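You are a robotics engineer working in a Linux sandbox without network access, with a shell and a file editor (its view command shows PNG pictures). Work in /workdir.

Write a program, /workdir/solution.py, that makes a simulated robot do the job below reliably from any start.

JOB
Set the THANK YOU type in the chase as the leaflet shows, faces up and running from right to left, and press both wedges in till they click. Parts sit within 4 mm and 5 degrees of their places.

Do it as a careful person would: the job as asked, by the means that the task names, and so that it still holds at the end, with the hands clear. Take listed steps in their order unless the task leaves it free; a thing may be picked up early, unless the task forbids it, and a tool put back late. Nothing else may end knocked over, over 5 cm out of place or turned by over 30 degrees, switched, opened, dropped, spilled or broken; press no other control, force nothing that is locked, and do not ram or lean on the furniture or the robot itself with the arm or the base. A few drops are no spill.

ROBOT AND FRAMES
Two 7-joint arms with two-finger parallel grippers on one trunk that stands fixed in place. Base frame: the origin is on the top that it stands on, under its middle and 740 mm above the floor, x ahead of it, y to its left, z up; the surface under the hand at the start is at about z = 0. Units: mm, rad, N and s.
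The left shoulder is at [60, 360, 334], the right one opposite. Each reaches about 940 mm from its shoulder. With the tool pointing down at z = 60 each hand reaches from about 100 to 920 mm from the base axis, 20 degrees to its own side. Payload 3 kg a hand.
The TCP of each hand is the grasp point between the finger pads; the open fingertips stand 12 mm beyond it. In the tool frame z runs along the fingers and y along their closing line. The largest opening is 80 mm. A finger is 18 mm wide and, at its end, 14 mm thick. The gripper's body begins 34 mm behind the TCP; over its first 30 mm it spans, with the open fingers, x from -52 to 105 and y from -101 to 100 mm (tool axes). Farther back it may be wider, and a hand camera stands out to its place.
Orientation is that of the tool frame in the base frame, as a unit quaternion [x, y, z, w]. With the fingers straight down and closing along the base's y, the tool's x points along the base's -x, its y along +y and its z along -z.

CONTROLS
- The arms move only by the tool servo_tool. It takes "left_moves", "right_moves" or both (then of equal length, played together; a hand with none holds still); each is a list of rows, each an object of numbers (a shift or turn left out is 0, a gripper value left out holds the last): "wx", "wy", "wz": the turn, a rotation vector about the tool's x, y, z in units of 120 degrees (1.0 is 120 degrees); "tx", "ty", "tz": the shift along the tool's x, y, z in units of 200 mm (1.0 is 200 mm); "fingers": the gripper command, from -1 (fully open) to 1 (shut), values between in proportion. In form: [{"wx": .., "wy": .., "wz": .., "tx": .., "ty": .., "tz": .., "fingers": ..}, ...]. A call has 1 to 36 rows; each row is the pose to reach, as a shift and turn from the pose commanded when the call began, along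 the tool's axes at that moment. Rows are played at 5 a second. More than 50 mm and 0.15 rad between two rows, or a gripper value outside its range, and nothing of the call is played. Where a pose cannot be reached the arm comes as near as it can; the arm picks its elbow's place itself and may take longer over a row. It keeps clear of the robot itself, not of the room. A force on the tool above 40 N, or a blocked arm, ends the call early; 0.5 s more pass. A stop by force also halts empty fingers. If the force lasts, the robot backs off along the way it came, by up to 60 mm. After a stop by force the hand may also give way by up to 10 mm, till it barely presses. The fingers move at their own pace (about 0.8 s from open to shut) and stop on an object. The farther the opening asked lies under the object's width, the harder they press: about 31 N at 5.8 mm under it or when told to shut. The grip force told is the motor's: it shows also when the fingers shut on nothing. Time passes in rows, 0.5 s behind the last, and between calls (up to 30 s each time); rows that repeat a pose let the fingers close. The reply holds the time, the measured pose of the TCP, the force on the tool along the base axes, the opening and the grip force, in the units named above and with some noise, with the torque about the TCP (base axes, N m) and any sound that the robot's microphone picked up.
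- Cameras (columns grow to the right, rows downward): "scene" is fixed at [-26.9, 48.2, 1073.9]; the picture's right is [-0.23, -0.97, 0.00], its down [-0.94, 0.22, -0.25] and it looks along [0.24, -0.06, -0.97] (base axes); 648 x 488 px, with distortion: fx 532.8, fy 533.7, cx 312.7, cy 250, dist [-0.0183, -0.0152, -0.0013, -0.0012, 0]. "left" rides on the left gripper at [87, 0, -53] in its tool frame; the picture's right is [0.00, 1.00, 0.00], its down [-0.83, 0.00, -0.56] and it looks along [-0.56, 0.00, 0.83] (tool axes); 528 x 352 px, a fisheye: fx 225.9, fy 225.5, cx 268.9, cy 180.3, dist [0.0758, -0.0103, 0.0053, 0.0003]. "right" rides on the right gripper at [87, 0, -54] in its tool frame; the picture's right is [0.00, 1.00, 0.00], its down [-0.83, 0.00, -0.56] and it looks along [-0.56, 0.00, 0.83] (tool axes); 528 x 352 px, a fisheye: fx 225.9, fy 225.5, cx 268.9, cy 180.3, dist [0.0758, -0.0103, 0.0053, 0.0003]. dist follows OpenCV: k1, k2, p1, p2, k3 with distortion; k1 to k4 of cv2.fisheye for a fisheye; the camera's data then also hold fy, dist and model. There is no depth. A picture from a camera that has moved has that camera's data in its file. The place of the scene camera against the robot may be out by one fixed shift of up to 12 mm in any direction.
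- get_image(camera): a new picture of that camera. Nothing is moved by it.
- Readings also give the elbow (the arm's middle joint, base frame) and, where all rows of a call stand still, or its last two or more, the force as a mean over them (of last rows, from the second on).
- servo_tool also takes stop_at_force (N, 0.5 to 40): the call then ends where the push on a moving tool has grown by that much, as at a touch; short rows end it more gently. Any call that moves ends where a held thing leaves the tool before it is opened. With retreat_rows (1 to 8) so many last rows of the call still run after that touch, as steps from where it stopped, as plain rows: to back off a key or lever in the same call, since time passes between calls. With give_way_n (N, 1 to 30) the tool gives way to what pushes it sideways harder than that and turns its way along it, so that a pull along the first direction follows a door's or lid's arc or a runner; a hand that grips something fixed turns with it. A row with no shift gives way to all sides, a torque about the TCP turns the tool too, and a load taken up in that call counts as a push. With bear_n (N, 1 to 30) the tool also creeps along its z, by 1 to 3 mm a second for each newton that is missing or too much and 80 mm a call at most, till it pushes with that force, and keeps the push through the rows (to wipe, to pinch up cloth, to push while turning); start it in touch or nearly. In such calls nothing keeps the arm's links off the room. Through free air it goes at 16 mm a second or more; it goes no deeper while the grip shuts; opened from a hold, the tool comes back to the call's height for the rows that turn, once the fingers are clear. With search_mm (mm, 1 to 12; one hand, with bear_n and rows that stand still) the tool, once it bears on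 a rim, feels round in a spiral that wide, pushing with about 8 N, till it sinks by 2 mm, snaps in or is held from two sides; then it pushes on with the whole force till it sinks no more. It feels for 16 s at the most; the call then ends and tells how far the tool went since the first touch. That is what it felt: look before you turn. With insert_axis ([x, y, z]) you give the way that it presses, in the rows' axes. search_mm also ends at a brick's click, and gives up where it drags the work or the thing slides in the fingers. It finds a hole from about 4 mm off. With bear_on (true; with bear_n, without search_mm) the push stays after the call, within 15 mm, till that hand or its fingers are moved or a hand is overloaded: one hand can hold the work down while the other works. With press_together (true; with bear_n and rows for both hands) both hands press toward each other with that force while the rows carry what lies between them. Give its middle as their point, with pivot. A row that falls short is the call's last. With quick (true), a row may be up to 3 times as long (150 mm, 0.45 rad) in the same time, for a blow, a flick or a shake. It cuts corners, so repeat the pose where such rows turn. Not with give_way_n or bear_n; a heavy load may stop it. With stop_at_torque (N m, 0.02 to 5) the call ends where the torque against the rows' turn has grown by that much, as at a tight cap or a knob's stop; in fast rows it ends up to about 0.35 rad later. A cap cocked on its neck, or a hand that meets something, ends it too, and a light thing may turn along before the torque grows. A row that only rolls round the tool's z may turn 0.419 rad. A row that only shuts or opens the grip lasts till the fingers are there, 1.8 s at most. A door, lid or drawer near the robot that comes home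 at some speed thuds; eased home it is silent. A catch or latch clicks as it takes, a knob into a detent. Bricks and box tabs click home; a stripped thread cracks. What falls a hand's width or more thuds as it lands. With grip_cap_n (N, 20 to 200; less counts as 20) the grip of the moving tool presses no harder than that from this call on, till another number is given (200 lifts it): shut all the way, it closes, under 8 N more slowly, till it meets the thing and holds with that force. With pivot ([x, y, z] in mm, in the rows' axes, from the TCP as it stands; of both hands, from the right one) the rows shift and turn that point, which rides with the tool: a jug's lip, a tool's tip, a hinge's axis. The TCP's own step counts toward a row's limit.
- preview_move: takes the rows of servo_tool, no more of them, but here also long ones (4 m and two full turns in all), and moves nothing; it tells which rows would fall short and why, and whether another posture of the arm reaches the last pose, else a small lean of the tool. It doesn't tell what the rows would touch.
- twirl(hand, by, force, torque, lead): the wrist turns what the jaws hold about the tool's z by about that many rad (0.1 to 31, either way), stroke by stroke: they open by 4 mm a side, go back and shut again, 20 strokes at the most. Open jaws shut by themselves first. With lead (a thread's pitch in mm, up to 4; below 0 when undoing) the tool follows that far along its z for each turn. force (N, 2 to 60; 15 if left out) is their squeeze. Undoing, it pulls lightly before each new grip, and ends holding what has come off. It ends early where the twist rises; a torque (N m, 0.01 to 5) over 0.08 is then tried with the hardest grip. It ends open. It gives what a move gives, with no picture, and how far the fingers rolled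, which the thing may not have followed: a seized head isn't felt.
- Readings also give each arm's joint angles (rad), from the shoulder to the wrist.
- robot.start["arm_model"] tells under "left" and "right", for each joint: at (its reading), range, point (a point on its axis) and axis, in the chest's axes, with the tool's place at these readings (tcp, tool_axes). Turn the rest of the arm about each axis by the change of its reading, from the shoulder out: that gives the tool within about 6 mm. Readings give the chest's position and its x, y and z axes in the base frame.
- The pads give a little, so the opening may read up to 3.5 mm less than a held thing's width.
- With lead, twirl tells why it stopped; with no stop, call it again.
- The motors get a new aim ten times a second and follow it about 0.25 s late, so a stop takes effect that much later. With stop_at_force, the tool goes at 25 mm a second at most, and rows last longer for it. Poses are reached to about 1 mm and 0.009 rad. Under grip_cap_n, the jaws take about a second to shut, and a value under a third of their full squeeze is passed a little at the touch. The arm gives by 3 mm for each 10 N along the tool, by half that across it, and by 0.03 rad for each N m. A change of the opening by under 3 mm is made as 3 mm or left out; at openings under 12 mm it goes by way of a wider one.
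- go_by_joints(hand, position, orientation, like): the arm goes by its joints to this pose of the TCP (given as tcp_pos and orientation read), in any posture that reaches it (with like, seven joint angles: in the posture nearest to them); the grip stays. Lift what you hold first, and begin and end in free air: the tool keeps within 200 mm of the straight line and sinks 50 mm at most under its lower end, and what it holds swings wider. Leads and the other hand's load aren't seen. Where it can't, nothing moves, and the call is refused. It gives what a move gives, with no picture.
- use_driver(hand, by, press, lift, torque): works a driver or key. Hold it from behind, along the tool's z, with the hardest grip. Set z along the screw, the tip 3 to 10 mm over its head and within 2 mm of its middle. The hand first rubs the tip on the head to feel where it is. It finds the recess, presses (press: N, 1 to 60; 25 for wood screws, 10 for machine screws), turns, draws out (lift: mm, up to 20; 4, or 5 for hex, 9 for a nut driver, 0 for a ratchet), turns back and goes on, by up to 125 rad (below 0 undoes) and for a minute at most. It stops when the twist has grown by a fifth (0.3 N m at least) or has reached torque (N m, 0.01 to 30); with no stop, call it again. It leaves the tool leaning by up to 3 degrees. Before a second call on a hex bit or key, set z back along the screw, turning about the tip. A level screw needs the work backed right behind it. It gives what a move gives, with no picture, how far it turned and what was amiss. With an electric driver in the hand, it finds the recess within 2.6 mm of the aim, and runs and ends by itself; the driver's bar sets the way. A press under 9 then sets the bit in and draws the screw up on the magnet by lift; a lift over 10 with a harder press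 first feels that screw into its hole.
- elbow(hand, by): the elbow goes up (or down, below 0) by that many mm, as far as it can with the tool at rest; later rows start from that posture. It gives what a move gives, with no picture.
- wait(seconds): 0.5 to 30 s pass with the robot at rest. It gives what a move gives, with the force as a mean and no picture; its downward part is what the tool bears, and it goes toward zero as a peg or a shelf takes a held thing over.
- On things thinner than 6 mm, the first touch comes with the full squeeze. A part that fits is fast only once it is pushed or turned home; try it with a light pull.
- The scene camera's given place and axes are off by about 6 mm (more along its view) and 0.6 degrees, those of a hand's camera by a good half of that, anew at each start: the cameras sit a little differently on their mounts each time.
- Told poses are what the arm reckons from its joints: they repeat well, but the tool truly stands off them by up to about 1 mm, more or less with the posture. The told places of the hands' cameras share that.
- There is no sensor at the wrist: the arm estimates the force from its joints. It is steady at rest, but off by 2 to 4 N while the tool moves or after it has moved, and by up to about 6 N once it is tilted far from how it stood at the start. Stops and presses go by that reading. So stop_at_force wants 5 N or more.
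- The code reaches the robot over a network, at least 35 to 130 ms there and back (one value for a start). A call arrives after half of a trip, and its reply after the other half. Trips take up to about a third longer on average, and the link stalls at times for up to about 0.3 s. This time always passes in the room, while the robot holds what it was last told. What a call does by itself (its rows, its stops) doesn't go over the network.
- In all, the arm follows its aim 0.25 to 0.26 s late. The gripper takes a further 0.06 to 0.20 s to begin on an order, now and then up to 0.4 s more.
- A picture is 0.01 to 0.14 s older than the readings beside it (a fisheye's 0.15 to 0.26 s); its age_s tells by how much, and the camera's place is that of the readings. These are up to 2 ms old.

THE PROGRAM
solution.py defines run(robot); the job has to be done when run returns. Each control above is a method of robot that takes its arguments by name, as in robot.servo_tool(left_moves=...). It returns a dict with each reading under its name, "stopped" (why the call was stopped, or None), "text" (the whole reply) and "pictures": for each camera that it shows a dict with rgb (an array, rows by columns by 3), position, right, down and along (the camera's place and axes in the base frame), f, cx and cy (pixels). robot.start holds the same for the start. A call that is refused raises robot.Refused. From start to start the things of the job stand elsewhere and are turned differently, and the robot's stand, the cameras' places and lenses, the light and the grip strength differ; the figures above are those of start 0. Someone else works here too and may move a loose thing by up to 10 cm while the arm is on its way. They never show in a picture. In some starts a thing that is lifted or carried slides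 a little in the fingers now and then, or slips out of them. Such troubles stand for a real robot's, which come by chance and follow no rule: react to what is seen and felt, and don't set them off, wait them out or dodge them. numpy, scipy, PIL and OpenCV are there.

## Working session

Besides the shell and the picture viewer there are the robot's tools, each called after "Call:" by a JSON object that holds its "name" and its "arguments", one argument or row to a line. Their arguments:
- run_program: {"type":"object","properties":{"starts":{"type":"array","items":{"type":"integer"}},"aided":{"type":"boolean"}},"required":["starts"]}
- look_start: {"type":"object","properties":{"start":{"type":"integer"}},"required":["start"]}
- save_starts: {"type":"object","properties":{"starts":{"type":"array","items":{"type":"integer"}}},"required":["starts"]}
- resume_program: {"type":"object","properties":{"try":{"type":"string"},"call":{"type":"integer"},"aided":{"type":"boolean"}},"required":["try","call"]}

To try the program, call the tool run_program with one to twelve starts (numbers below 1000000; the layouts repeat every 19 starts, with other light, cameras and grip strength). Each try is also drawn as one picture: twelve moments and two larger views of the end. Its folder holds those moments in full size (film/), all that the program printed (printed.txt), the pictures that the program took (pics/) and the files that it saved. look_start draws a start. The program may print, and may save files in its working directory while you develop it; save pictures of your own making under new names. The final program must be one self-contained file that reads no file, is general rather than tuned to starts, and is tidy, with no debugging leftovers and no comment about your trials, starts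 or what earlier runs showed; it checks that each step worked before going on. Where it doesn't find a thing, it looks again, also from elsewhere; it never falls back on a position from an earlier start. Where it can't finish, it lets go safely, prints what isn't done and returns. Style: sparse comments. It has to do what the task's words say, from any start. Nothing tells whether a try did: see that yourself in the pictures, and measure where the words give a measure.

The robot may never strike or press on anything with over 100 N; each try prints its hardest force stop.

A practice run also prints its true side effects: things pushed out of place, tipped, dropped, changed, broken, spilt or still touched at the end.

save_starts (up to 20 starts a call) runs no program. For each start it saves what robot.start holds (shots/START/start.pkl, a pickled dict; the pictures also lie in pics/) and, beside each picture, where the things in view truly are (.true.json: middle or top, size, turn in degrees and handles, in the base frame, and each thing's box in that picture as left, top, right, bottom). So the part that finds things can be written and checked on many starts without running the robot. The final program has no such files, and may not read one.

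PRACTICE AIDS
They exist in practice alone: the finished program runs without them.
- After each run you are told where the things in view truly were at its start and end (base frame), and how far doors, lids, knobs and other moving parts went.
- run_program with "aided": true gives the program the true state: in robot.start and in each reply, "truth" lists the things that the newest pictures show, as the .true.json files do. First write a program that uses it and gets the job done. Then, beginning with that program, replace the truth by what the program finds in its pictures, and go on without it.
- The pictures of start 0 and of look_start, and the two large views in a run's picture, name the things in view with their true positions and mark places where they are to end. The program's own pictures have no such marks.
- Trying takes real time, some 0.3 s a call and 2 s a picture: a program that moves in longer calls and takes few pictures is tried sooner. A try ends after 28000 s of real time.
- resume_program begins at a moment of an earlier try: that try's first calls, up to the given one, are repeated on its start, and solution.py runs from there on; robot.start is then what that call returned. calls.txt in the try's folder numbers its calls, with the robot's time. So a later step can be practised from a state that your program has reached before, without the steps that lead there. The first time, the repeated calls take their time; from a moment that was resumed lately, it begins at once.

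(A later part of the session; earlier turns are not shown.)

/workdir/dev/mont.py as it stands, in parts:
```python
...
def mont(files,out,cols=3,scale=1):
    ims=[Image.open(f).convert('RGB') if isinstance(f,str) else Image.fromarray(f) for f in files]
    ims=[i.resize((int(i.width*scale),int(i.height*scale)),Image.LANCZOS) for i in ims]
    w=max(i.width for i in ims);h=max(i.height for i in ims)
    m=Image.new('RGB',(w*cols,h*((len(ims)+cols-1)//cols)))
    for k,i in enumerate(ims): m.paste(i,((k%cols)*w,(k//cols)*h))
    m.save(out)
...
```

```bash
cd /workdir; ls; ls dev runs; cat dev/p0_head.py dev/p1_arm.py
```

```text
dev
pics
runs
shots
solution.py
start0
tr.py
dev:
base0.py
base1.py
base2.py
he0.npy
kin0.py
mont.py
p0_head.py
p1_arm.py
t1.py
t2.py
t3.py
t4.py
vis0.py
x1.py

runs:
002_start1
003_start0
004_start0
005_start8
006_start0
006_start4
007_start4
008_start4
"""Sets the THANK YOU type in the chase and locks it with the two wedges."""
import time
from itertools import product

import cv2
import numpy as np
from scipy import ndimage
from scipy.spatial import ConvexHull
from scipy.spatial.transform import Rotation

X, Y, Z = np.eye(3)


class Setback(Exception):
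    """A step did not work; it may be tried again."""


# ---------------------------------------------------------------- geometry

def turn(axis, degrees):
    return Rotation.from_rotvec(np.radians(degrees) * np.asarray(axis, float)).as_matrix()


def unit(v):
    return v / np.maximum(np.linalg.norm(v, axis=-1, keepdims=True), 1e-9)


def angle_between(a, b):
    return np.degrees(np.arccos(np.clip(unit(a) @ unit(b), -1, 1)))


class Pose:
    def __init__(self, p=(0, 0, 0), R=np.eye(3)):
        self.p, self.R = np.array(p, float), np.array(R, float)

    def __matmul__(self, other):
        return Pose(self(other.p), self.R @ other.R)

    def __call__(self, points):
        return np.asarray(points, float) @ self.R.T + self.p

    def __add__(self, shift):
        return Pose(self.p + shift, self.R)

    def inv(self):
        return Pose(-self.p @ self.R, self.R.T)

    def nudged(self, d):
        """Shifted by d[:3] (mm) and turned about its own origin by d[3:] (degrees), in outer axes."""
        return Pose(self.p + d[:3], turn(d[3:], 1) @ self.R)

    def offset_from(self, other):
        return np.r_[self.p - other.p, Rotation.from_matrix(self.R @ other.R.T).as_rotvec(degrees=True)]


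def pointing_down(p, yaw=0, lean=0):
    """A tool pose; a positive lean raises the hand's camera."""
    return Pose(p, turn(Z, yaw) @ np.diag([-1.0, 1, -1]) @ turn(Y, lean))


def box(low, high, frame=Pose()):
    low, high = np.array(low, float), np.array(high, float)
    return frame @ Pose((low + high) / 2), np.abs(high - low) / 2


def box_gap(points, boxes):
    """The distance of each point from the nearest of the boxes, negative inside."""
    gap = np.full(points.shape[:-1], 1e3)
    for pose, half in boxes:
        d = np.abs((points - pose.p) @ pose.R) - half
        gap = np.minimum(gap, np.linalg.norm(np.maximum(d, 0), axis=-1) + np.minimum(d.max(-1), 0))
    return gap


def box_skin(a_box, spacing):
    pose, half = a_box
    ticks = [np.linspace(-h, h, int(np.ceil(2 * h / spacing)) + 1) for h in half]
    grid = np.stack(np.meshgrid(*ticks), -1).reshape(-1, 3)
    return pose(grid[(np.abs(grid) > half - 1e-6).any(1)])


# ---------------------------------------------------------------- arms

TIP = 12.0
HAND = [box((-21, -102, -110), (21, 102, -34)), box((-52, -16, -82), (-21, 16, -43)),
        box((76, -16, -84), (107, 16, -46)), box((21, -6, -98), (76, 6, -66)),
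        box((-44, -44, -200), (44, 44, -107))]
HAND_SKIN = np.vstack([box_skin(b, 16) for b in HAND])
POST = [box((-70, -50, 0), (65, 50, 135)), box((-50, -28, 0), (15, 28, 1200))]


def finger_boxes(opening):
    h = opening / 2
    return [box((-x, s * (h + y0), z0), (x, s * (h + y1), z1)) for s in (-1, 1)
            for x, y0, y1, z0, z1 in ((9, 0, 14, -6, TIP), (10, 3, 21, -16, -6), (11, 6, 27, -34, -16))]


def finger_skin(opening):
    return np.vstack([box_skin(b, 5) for b in finger_boxes(opening)])


class Arm:
    def __init__(self, robot, side):
        self.robot, self.side = robot, side
        start = robot.start
        model = start['arm_model'][side]
        chest = Pose(start['chest position'], np.array(start['chest axes']).T)
        self.rest, self.range = np.array(model['at']), np.array(model['range'])
        self.points, self.axes = chest(model['point']), unit(np.array(model['axis']) @ chest.R.T)
        tool_axes = Rotation.from_matrix(np.array(model['tool_axes']).T).as_matrix()
        self.rest_tool = chest @ Pose(model['tcp'], tool_axes)
        self.cross = np.array([np.cross(np.eye(3), a) for a in self.axes])
        self.shoulder = self.points[0]
        self.outward = np.sign(self.shoulder[1])
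        self.mount = np.zeros(6)
        self.mount_covariance = np.diag(np.square([3, 3, 7, 0.5, 0.5, 0.5]))
        self.obstacles = list
        self.sounds = []
        self.rng = np.random.default_rng(0)
        self.read(start)
        self.aim = self.pose

    def read(self, reply):
        self.reply = reply
        self.pose = Pose(reply[self.side + '_tcp_pos'],
                         Rotation.from_quat(reply[self.side + '_orientation']).as_matrix())
        self.q = np.array(reply[self.side + '_joint angles'])
        self.opening = reply[self.side + '_gripper_width']
        self.force = np.array(reply[self.side + '_wrist_force'])

    def forward(self, q):
        """For each row of joint angles: the tool's place and axes, and each joint's point and axis."""
        q = np.atleast_2d(q) - self.rest
        sin, cos = np.sin(q)[..., None, None], np.cos(q)[..., None, None]
        R, t = np.tile(np.eye(3), (len(q), 1, 1)), np.zeros((len(q), 3))
        points, axes = [], []
        for j, K in enumerate(self.cross):
            points.append(R @ self.points[j] + t)
            axes.append(R @ self.axes[j])
            R = R @ (np.eye(3) + sin[:, j] * K + (1 - cos[:, j]) * (K @ K))
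            t = points[-1] - R @ self.points[j]
        return R @ self.rest_tool.p + t, R @ self.rest_tool.R, np.stack(points, 1), np.stack(axes, 1)

    def inverse(self, pose, q, rounds=30):
        for _ in range(rounds):
            p, R, points, axes = self.forward(q)
            error = np.hstack([(pose.p - p) / 300, Rotation.from_matrix(pose.R @ R.transpose(0, 2, 1)).as_rotvec()])
            J = np.concatenate([np.cross(axes, p[:, None] - points) / 300, axes], 2)
            step = (J @ np.linalg.solve(J.transpose(0, 2, 1) @ J + 5e-4 * np.eye(6), error[..., None]))[..., 0]
            step /= np.maximum(1, np.abs(step).max(1) / 0.5)[:, None]
            q = np.clip(q + step, self.range[:, 0] + 0.04, self.range[:, 1] - 0.04)
        return q, np.linalg.norm(error, axis=1) < 2e-3

    def links(self, q):
        """Balls that cover the arm from the shoulder to the wrist: their middles and radii."""
        p, R, P, A = self.forward(q)
        forearm = A[:, 4] * np.sign(np.sum(A[:, 4] * (P[:, 4] - P[:, 3]), 1))[:, None]
        balls = [(P[:, 1] + s * A[:, 1], 62) for s in (-65, 65)]
        balls += [(P[:, 1] + s * (P[:, 2] - P[:, 1]), 62) for s in (0.3, 0.55, 0.8)]
        balls += [(P[:, 3] + s * A[:, 3], 62) for s in (-55, 55)]
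        balls += [(P[:, 4] - s * forearm, 60) for s in (300, 230, 160, 90)]
        balls += [(P[:, 4] + s * A[:, 5], 55) for s in (-70, 0, 70)]
        balls += [(p - 215 * R[:, :, 2], 58)]
        return np.stack([b[0] for b in balls], 1), np.array([b[1] for b in balls])

    def room(self, q):
        """The least gap of arm and hand to the surroundings and to the arm's own upper part."""
        q = np.atleast_2d(q)
        p, R, _, _ = self.forward(q)
        balls, radii = self.links(q)
        hand = HAND_SKIN[::3] @ R.transpose(0, 2, 1) + p[:, None]
        things = self.obstacles()
        gap = np.minimum((box_gap(balls[:, 2:], things) - radii[2:]).min(1), box_gap(hand, things).min(1))
        own = np.linalg.norm(hand[:, :, None] - balls[:, None, :5], axis=-1) - radii[:5]
        column = np.hypot(*(hand - self.shoulder).transpose(2, 0, 1)[:2]) - 72 + np.maximum(hand[..., 2] - 350, 0)
        wrist = np.hypot(*(balls[:, -4:] - self.shoulder).transpose(2, 0, 1)[:2]) - 62 - radii[-4:]
        return np.min([gap, own.min((1, 2)), column.min(1), wrist.min(1)], 0)

    def postures(self, poses, near=None):
        """Joint angles for the first pose from which the others follow smoothly, best first, and their costs."""
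        near = self.q if near is None else near
        low, high = self.range.T
        bearing = np.arctan2(*(poses[0].p - self.shoulder)[1::-1]) * self.axes[0, 2]
        usual = np.array([[bearing - q3, 0.2, q3, 2.4, q5, 0.4, q7] for q3, q5, q7 in
                          product((-0.8, 0, 0.8), (-2.4, -1.2, 0, 1.2, 2.4), (-2.8, -0.8, 1.2))])
        seeds = np.vstack([near, usual, near + self.rng.normal(0, 0.5, (14, 7)), self.rng.uniform(low, high, (20, 7))])
        q, ok = self.inverse(poses[0], np.clip(seeds, low, high))
        track = [q[ok]]
        for pose in poses[1:]:
            if not len(track[0]):
                break
            q, ok = self.inverse(pose, track[-1], 8)
            ok &= np.abs(q - track[-1]).max(1) < 0.9
            track = [t[ok] for t in track + [q]]
        q = track[0]
        if not len(q):
            return q, np.zeros(0)
        margin = np.min([np.minimum(t - low, high - t).min(1) for t in track], 0)
        room = np.min([self.room(t) for t in (track[0], track[-1])], 0)
        cost = (30 * np.maximum(0.35 - margin, 0) ** 2 + 0.05 * np.maximum(20 - room, 0) + 0.4 * np.abs(q[:, 2])
                + 0.4 * np.abs(q[:, 4]) + 0.15 * np.abs(q - near).sum(1))
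        order = [i for i in np.argsort(cost) if room[i] > 2]
        return q[order], cost[order]

    def way_is_free(self, q0, q1):
        path = np.linspace(q0, q1, int(np.abs(q1 - q0).max() / 0.08) + 3)
        p, R, _, _ = self.forward(path)
        low = (np.vstack([HAND_SKIN[::3], TIP * Z]) @ R.transpose(0, 2, 1) + p[:, None])[..., 2].min(1)
        room = self.room(path)
        return (room.min() > min(15, room[0] - 3, room[-1] - 3) and low.min() > min(75, low[0] - 5, low[-1] - 5)
                and R[:, 2, 2].max() < max(0, R[0, 2, 2], R[-1, 2, 2]) + 0.01)

    def raised(self, q, height):
        p, R, _, _ = self.forward(q)
        up, ok = self.inverse(Pose(p[0] + height * Z, R[0]), q[None], 12)
        return up[0] if ok[0] else q

    def routes(self, goal):
        yield [goal]
        for height in (50, 130):
            yield [self.raised(self.q, height), self.raised(goal, height), goal]
        for _ in range(40):
            via = (self.q + goal) / 2 + self.rng.normal(0, [0.3, 0.3, 0.3, 0.4, 0.5, 0.4, 0.3])
            via = np.clip(via, self.range[:, 0] + 0.15, self.range[:, 1] - 0.15)
            yield [via, goal]
            yield [self.raised(self.q, 70), via, self.raised(goal, 70), goal]

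    def swing(self, q, pose=None):
        if pose is None:
            p, R, _, _ = self.forward(q)
            pose = Pose(p[0], R[0])
        self.read(self.robot.go_by_joints(hand=self.side, position=pose.p.tolist(), like=q.tolist(),
                                          orientation=Rotation.from_matrix(pose.R).as_quat().tolist()))
        self.aim = self.pose if self.reply['stopped'] else pose
        if self.reply['stopped']:
            raise Setback(self.reply['stopped'])

    def go(self, pose, then=()):
        """Travels through free air to a pose, in a posture that also suits the poses that follow."""
        refusals = 0
        for goal in self.postures([pose, *then])[0][:8]:
            for route in self.routes(goal):
                stops = [self.q, *route]
                if not all(self.way_is_free(a, b) for a, b in zip(stops, stops[1:])):
                    continue
                legs = [q for a, b in zip(stops, stops[1:]) if np.abs(b - a).max() > 1e-3
                        for q in np.linspace(a, b, int(np.abs(b - a)[:6].max() / 1.3) + 2)[1:]]
                try:
                    for q in legs:
                        self.swing(q, pose if q is legs[-1] else None)
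                    return
                except self.robot.Refused as refusal:
                    print('refused', refusal, self.q, q, self.pose.p, self.forward(q)[0], self.forward(q)[1][0, :, 2])  # DEBUG
                    refusals += 1
                    break
            if refusals > 3:
                break
        raise Setback('no free way for the %s arm' % self.side)

    def rows(self, poses, step=40, hold=0):
        rows, last = [], self.aim
        for pose in poses:
            d = pose.offset_from(last)
            count = int(max(np.linalg.norm(d[:3]) / step, np.linalg.norm(d[3:]) / 7) + 1)
            for i in range(1, count + 1):
                rel = self.aim.inv() @ last.nudged(d * i / count)
                values = np.r_[rel.p / 200, Rotation.from_matrix(rel.R).as_rotvec(degrees=True) / 120]
                rows.append(dict(zip(('tx', 'ty', 'tz', 'wx', 'wy', 'wz'), values.tolist())))
            last = pose
        return rows + rows[-1:] * hold

    def move(self, *poses, step=40, hold=0, opening=None, **options):
        """Straight moves through the poses; returns whether they ran to their end."""
        rows = self.rows(poses, step, hold)
        if opening is not None:
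            rows = [dict(row, fingers=float(np.clip(1 - opening / 40, -1, 1))) for row in rows]
        self.read(self.robot.servo_tool(**{self.side + '_moves': rows}, **options))
        stopped = self.reply['stopped']
        self.aim = self.pose if stopped else poses[-1]
        return not stopped

    def grip(self, opening):
        self.move(self.aim, opening=opening)
```

```bash
cd /workdir; cat dev/x1.py; cat dev/vis0.py; cat dev/t2.py; cat tr.py; cat dev/mont.py
```

```text
import pickle
np.set_printoptions(precision=2, suppress=True, linewidth=200)
def find(robot, name, k=0):
    return [t for t in robot.start['truth'] if t['name'].startswith(name)][k]
def run(robot):
    L, R = Arm(robot, 'left'), Arm(robot, 'right')
    lf = find(robot, 'type leaflet')
    fr = Pose(np.array(lf['centre']) * [1, 1, 0], turn(Z, lf['yaw'] + 90))
    obs = POST + [box((0, -210, 0), (60, 210, 297), fr @ Pose((-96, 0, 0), turn(Y, 27))), box((-2000, -2000, -100), (2000, 2000, 8))]
    L.obstacles = R.obstacles = lambda: obs
    log = []
    def snap(a, tag):
        time.sleep(0.4)
        rep = robot.get_image(camera=a.side)
        log.append((tag, a.side, rep, L.reply, R.reply))
    for a in (L, R): a.move(Pose([400, a.pose.p[1], 330], a.pose.R))
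    L.go(pointing_down([380, 350, 250]))
    c = np.array([340, -70, 0.])
    for a, yaws in ((L, (0, -90, -170)), (R, (0, 90, 170))):
        if a is L: R.go(pointing_down([380, -500, 250]))
        for yaw in yaws:
            a.go(pointing_down(c + [0, 0, 100], yaw, 10)); snap(a, 'chase')
        if a is L: L.go(pointing_down([380, 350, 250]))
    P = pointing_down([360, -70, 60], 90)
    R.go(P + 30 * Z)
    def show(t): print(t, R.pose.offset_from(R.aim), R.q, R.force)
    for i in range(4):
        R.move(P); show('down'); R.move(P + 30 * Z); show('up  ')
    for i in range(4):
        R.move(P, step=5, hold=1); show('slow'); R.move(P + 30 * Z)
    for i in range(4):
        R.move(P + [3, 3, 0], P, step=10); show('side'); R.move(P + 30 * Z)
    R.move(P)
    for i in range(3):
        R.move(P); show('stay')
    R.move(P, hold=8); show('long')
    for i in range(8):
        R.move(P + [0, 0.3 * i, 0]); show('creep')
    R.move(P + 60 * Z)
    for name, a, o, width, dz, dyaw in (('spacer', R, L, 18, 8, 90), ('locking', R, L, 30, 6, 0), ('letter t', L, R, 40, 11, 90)):
        t = find(robot, name)
        yaw = t['yaw'] + 90 + dyaw
        yaw = min((yaw + k * 180 for k in range(-2, 3)), key=lambda y: abs(y + a.outward * 45))
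        G = pointing_down([*t['centre'][:2], t['foot_top_z'][1] - dz + TIP], yaw)
        o.go(pointing_down([380, o.outward * 400, 250]))
        a.go(G + 60 * Z, [G]); a.grip(width + 16); snap(a, 'pre' + name)
        a.move(G); show('at'); snap(a, 'at' + name)
        a.grip(0); print(a.opening, a.reply[a.side + '_grasp_force'], a.reply['time']); snap(a, 'shut' + name)
        a.move(G + 60 * Z); print(a.opening); snap(a, 'up' + name)
        H = pointing_down([380, 40 * a.outward, 200], 0)
        a.go(H)
        try:
            o.go(pointing_down([380, 80 * o.outward, 190], -90 * o.outward, -56))
        except Setback as e: print(e)
        snap(o, 'side' + name)
        o.move(o.aim + [0, o.outward * 40, 0])
        a.go(pointing_down([380, 40 * a.outward, 200], -90 * a.outward))
        o.move(o.aim + [0, -o.outward * 85, 0]); print(o.reply['stopped'], o.pose.p)
        snap(o, 'side' + name)
        o.move(o.aim + [0, o.outward * 100, 0])
        o.go(pointing_down([380, o.outward * 400, 250]))
        a.go(G + 60 * Z, [G]); a.move(G + 0.5 * Z); a.grip(width + 16); a.move(G + 60 * Z)
    pickle.dump(log, open('log.pkl', 'wb'))
import numpy as np, cv2, pickle
from scipy.spatial.transform import Rotation as Rot
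from scipy.optimize import least_squares
from scipy.ndimage import map_coordinates
np.set_printoptions(precision=2,suppress=True,linewidth=160)
class View:
    def __init__(s,pic):
        s.pic=pic; s.rgb=pic['rgb'].astype(np.float32)
        s.R0=Rot.from_matrix(np.array([pic['right'],pic['down'],pic['along']]).T).as_matrix(); s.p0=np.array(pic['position'],float)
        s.set(np.zeros(6))
    def set(s,c):
        s.p=s.p0+s.R0@c[:3]; s.R=s.R0@Rot.from_rotvec(c[3:]/100).as_matrix()
    def project(s,P):
        q=(P-s.p)@s.R; r=np.hypot(q[...,0],q[...,1])+1e-9; t=np.arctan2(r,q[...,2]); k=s.pic['dist']; t2=t*t
        d=t*(1+t2*(k[0]+t2*(k[1]+t2*(k[2]+t2*k[3]))))/r
        return np.stack([q[...,0]*d*s.pic['f']+s.pic['cx'],q[...,1]*d*s.pic['fy']+s.pic['cy']],-1)
    def sample(s,uv):
        return np.stack([map_coordinates(s.rgb[...,c],[uv[...,1],uv[...,0]],order=3,mode='nearest') for c in range(3)],-1)
    def ray(s,uv):
        uv=np.array(uv,float); x=(uv[...,0]-s.pic['cx'])/s.pic['f']; y=(uv[...,1]-s.pic['cy'])/s.pic['fy']; d=np.hypot(x,y)+1e-9
        t=d.copy(); k=s.pic['dist']
        for i in range(12): t2=t*t; t=d/(1+t2*(k[0]+t2*(k[1]+t2*(k[2]+t2*k[3]))))
        return np.stack([np.sin(t)*x/d,np.sin(t)*y/d,np.cos(t)],-1)@s.R.T
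    def plane(s,o,ex,ey,w,h,res):
        u,v=np.meshgrid(np.arange(-w/2,w/2+1e-6,res),np.arange(-h/2,h/2+1e-6,res))
        uv=s.project(np.array(o)+u[...,None]*np.array(ex)+v[...,None]*np.array(ey)).astype(np.float32)
        return cv2.remap(s.rgb,uv[...,0],uv[...,1],cv2.INTER_CUBIC).clip(0,255)
def load(f):
    return pickle.load(open(f,'rb'))
import sys; sys.path.insert(0,'dev')
from vis0 import *
from mont import mont
log=load(sys.argv[1]); side=sys.argv[2]
V=[View(l[2]['pictures'][side]) for l in log if l[0]=='chase' and l[1]==side]
names='x y yaw a b A B h fl'.split()
par=np.array([340,float(sys.argv[3]),0,67,78.5,81,92.5,19,7]+[0]*6,float)
def edges(p):
    x,y,yaw,a,b,A,B,h,fl=p[:9]; out=[]
    R=Rot.from_euler('z',yaw,degrees=True).as_matrix()
    t=np.linspace(-.9,.9,30)
    for k,(aa,bb,z) in enumerate(((a,b,h),(A,B,h),(a,b,fl))):
        for n,(P,T) in enumerate([(np.c_[t*0+aa,t*bb],[0,1]),(np.c_[t*0-aa,t*bb],[0,1]),(np.c_[t*aa,t*0+bb],[1,0]),(np.c_[t*aa,t*0-bb],[1,0])]):
            N=np.array([[1,0,0],[-1,0,0],[0,1,0],[0,-1,0]])[n]*(1 if k==1 else -1)
            out.append((np.c_[P,t*0+z]@R.T+[x,y,0],np.tile(R@(T+[0]),(30,1)),np.tile(R@N,(30,1)),np.full(30,k*4+n)))
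    return [np.concatenate(c) for c in zip(*out)]
for L in (9,6,4,2.5,2,1.5,1.5):
    obs=[]
    P,T,N,K=edges(par)
    for v in V:
        v.set(par[9:]); uv=v.project(P); t=v.project(P+T*.5)-uv; t/=np.linalg.norm(t,axis=1)[:,None]; n=t[:,::-1]*[1,-1]
        facing=((v.p-P)*N).sum(1)>0
        ok=np.where(K>=8,facing,~facing)   # silhouettes of the frame
        ok&=(uv>8).all(1)&(uv<[520,344]).all(1)&(np.hypot(*(uv-[268,180]).T)<250)&~((uv[:,1]>240)&(abs(uv[:,0]-268)>80))
        s=np.arange(-L-.5,L+.51,.25); pr=v.sample(uv[:,None]+s[None,:,None]*n[:,None]).mean(-1)
        g=np.abs(pr[:,4:]-pr[:,:-4]); i=g.argmax(1); ok&=(i>0)&(i<g.shape[1]-1)&(g.max(1)>6)
        i=i.clip(1,g.shape[1]-2); r=np.arange(len(i)); a,b,c=g[r,i-1],g[r,i],g[r,i+1]
        off=s[i+2]+.25*.5*(a-c)/(a-2*b+c-1e-9)
        obs.append((ok,uv+off[:,None]*n,n))
    def res(p,split=False):
        P=edges(p)[0]; o=[]
        for v,(ok,q,n) in zip(V,obs):
            v.set(p[9:]); o.append(((v.project(P)-q)*n).sum(1)[ok])
        if split: return o
        pri=(p[3:9]-[67,78.5,81,92.5,19,7])*([20]*6 if L>3 else [0.01,0.01,0.01,0.01,5,0.01])
        return np.concatenate(o+[pri])
    par=least_squares(res,par,loss='soft_l1',f_scale=.3).x
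    if L<2: print(L,par,np.median(abs(res(par))))
ims=[]
for v,(ok,q,n),r in zip(V,obs,res(par,True)):
    print({int(k):round(float(np.median(r[K[ok]==k])),2) for k in set(K[ok])})
    im=v.plane([par[0],par[1],19],[0,-1,0],[-1,0,0],220,200,.3).astype(np.uint8); ims.append(im)
mont(ims,'pics/a.png',5,.5)
np.save('dev/he0.npy',par[9:])
import json,pickle,numpy as np
def truth(s):
    d={}
    for c in ['scene','left','right']:
        for t in json.load(open(f'shots/{s}/pics/000_{c}.true.json'))['things']:
            d[(t['name'],tuple(t['centre']))]=t
    return sorted(d.values(),key=lambda t:t['name'])
if __name__=='__main__':
  for s in range(19):
    st=pickle.load(open(f'shots/{s}/start.pkl','rb'))
    print('--',s,st['left_tcp_pos'],st['right_tcp_pos'],st['pictures']['scene']['position'],st['pictures']['scene']['f'],st['chest position'])
    for t in truth(s): print('  ',t['name'][:14].ljust(14),[int(x) for x in t['centre']],[int(x) for x in t['size']],int(t['yaw']),t['tilt'],t['foot_top_z'],{k:v for k,v in t.items() if k not in('name','centre','size','yaw','tilt','foot_top_z','box')} or '')
import sys
from PIL import Image
def mont(files,out,cols=3,scale=1):
    ims=[Image.open(f).convert('RGB') if isinstance(f,str) else Image.fromarray(f) for f in files]
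    ims=[i.resize((int(i.width*scale),int(i.height*scale)),Image.LANCZOS) for i in ims]
    w=max(i.width for i in ims);h=max(i.height for i in ims)
    m=Image.new('RGB',(w*cols,h*((len(ims)+cols-1)//cols)))
    for k,i in enumerate(ims): m.paste(i,((k%cols)*w,(k//cols)*h))
    m.save(out)
if __name__=='__main__':
    mont(sys.argv[4:],sys.argv[1],int(sys.argv[2]),float(sys.argv[3]))
```

```bash
cd /workdir; ls runs/008_start4/pics | head -80; ls start0/pics pics; python3 dev/mont.py pics/a.png 3 1 runs/008_start4/pics/{073,075,077,079}_right.png runs/008_start4/pics/{085,090}_left.png runs/008_start4/pics/{106,111,113}_right.png
```

```text
000_left.json
000_left.png
000_right.json
000_right.png
000_scene.json
000_scene.png
007_left.json
007_left.png
010_left.json
010_left.png
012_left.json
012_left.png
016_right.json
016_right.png
019_right.json
019_right.png
021_right.json
021_right.png
073_right.json
073_right.png
075_right.json
075_right.png
077_right.json
077_right.png
079_right.json
079_right.png
084_left.json
084_left.png
090_left.json
090_left.png
106_right.json
106_right.png
108_right.json
108_right.png
111_right.json
111_right.png
113_right.json
113_right.png
pics:
a.png
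b.png
sc0.png
sc12.png
sc18.png
sc6.png

start0/pics:
000_left.json
000_left.png
000_right.json
000_right.png
000_scene.json
000_scene.pngTraceback (most recent call last):
  File "/workdir/dev/mont.py", line 11, in <module>
    mont(sys.argv[4:],sys.argv[1],int(sys.argv[2]),float(sys.argv[3]))
    ~~~~^^^^^^^^^^^^^^^^^^^^^^^^^^^^^^^^^^^^^^^^^^^^^^^^^^^^^^^^^^^^^^
  File "/workdir/dev/mont.py", line 4, in mont
    ims=[Image.open(f).convert('RGB') if isinstance(f,str) else Image.fromarray(f) for f in files]
         ~~~~~~~~~~^^^
    fp = builtins.open(filename, "rb")
FileNotFoundError: [Errno 2] No such file or directory: 'runs/008_start4/pics/085_left.png'
```

View /workdir/pics/a.png

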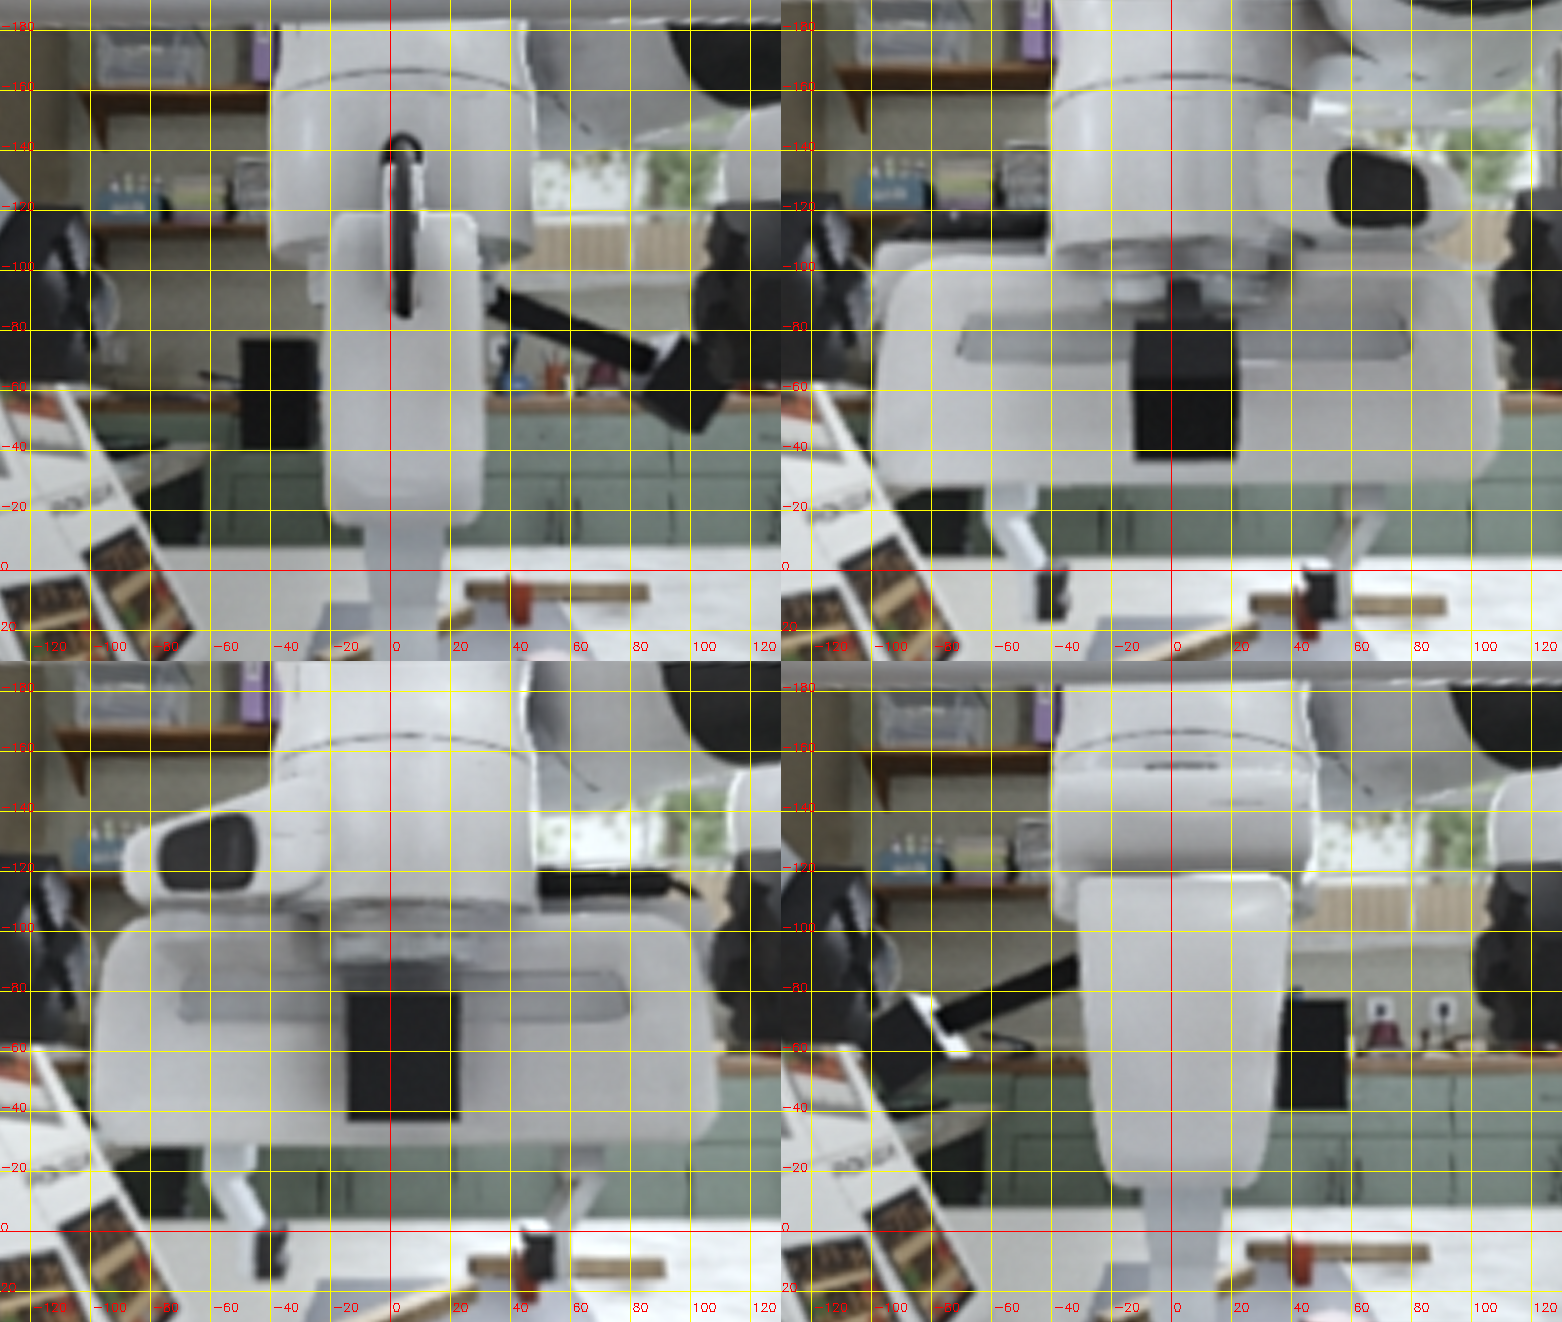

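View /workdir/start0/pics/000_scene.png

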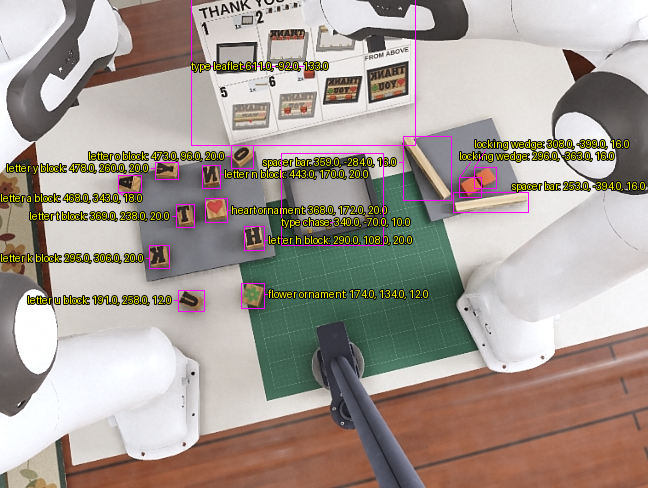

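```bash
cd /workdir; python3 dev/mont.py pics/a.png 3 1 runs/008_start4/pics/{073,075,077,079}_right.png runs/008_start4/pics/{084,090}_left.png runs/008_start4/pics/{106,111,113}_right.png
```

```text
(no output)
```

View /workdir/pics/a.png

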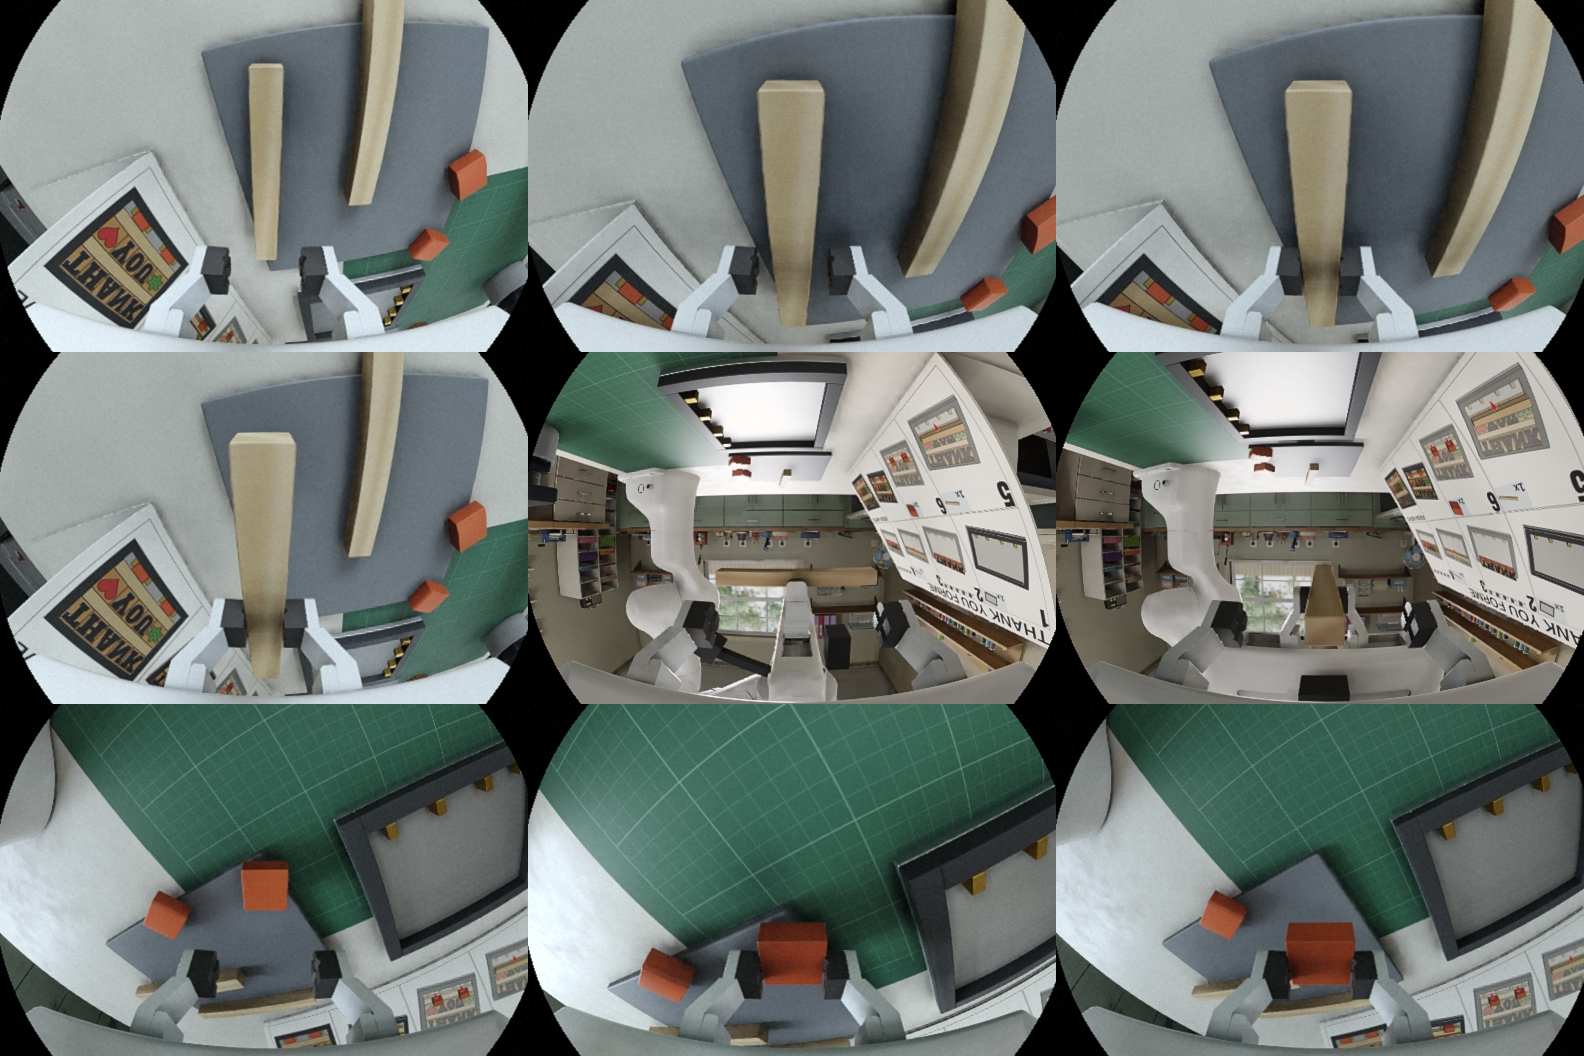

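```bash
cd /workdir; python3 -c "
import sys; sys.path.insert(0,'dev')
from mont import mont
from PIL import Image; import numpy as np
def crop(f,b,s): 
    i=Image.open('runs/008_start4/pics/'+f).convert('RGB').crop(b); return np.array(i.resize((i.width*s,i.height*s),Image.BICUBIC))
mont([crop('084_left.png',(175,190,365,260),8),crop('090_left.png',(220,200,315,310),5),crop('075_right.png',(200,60,330,130),8),crop('111_right.png',(200,200,330,290),6)],'pics/a.png',1,1)
"
```

```text
(no output)
```

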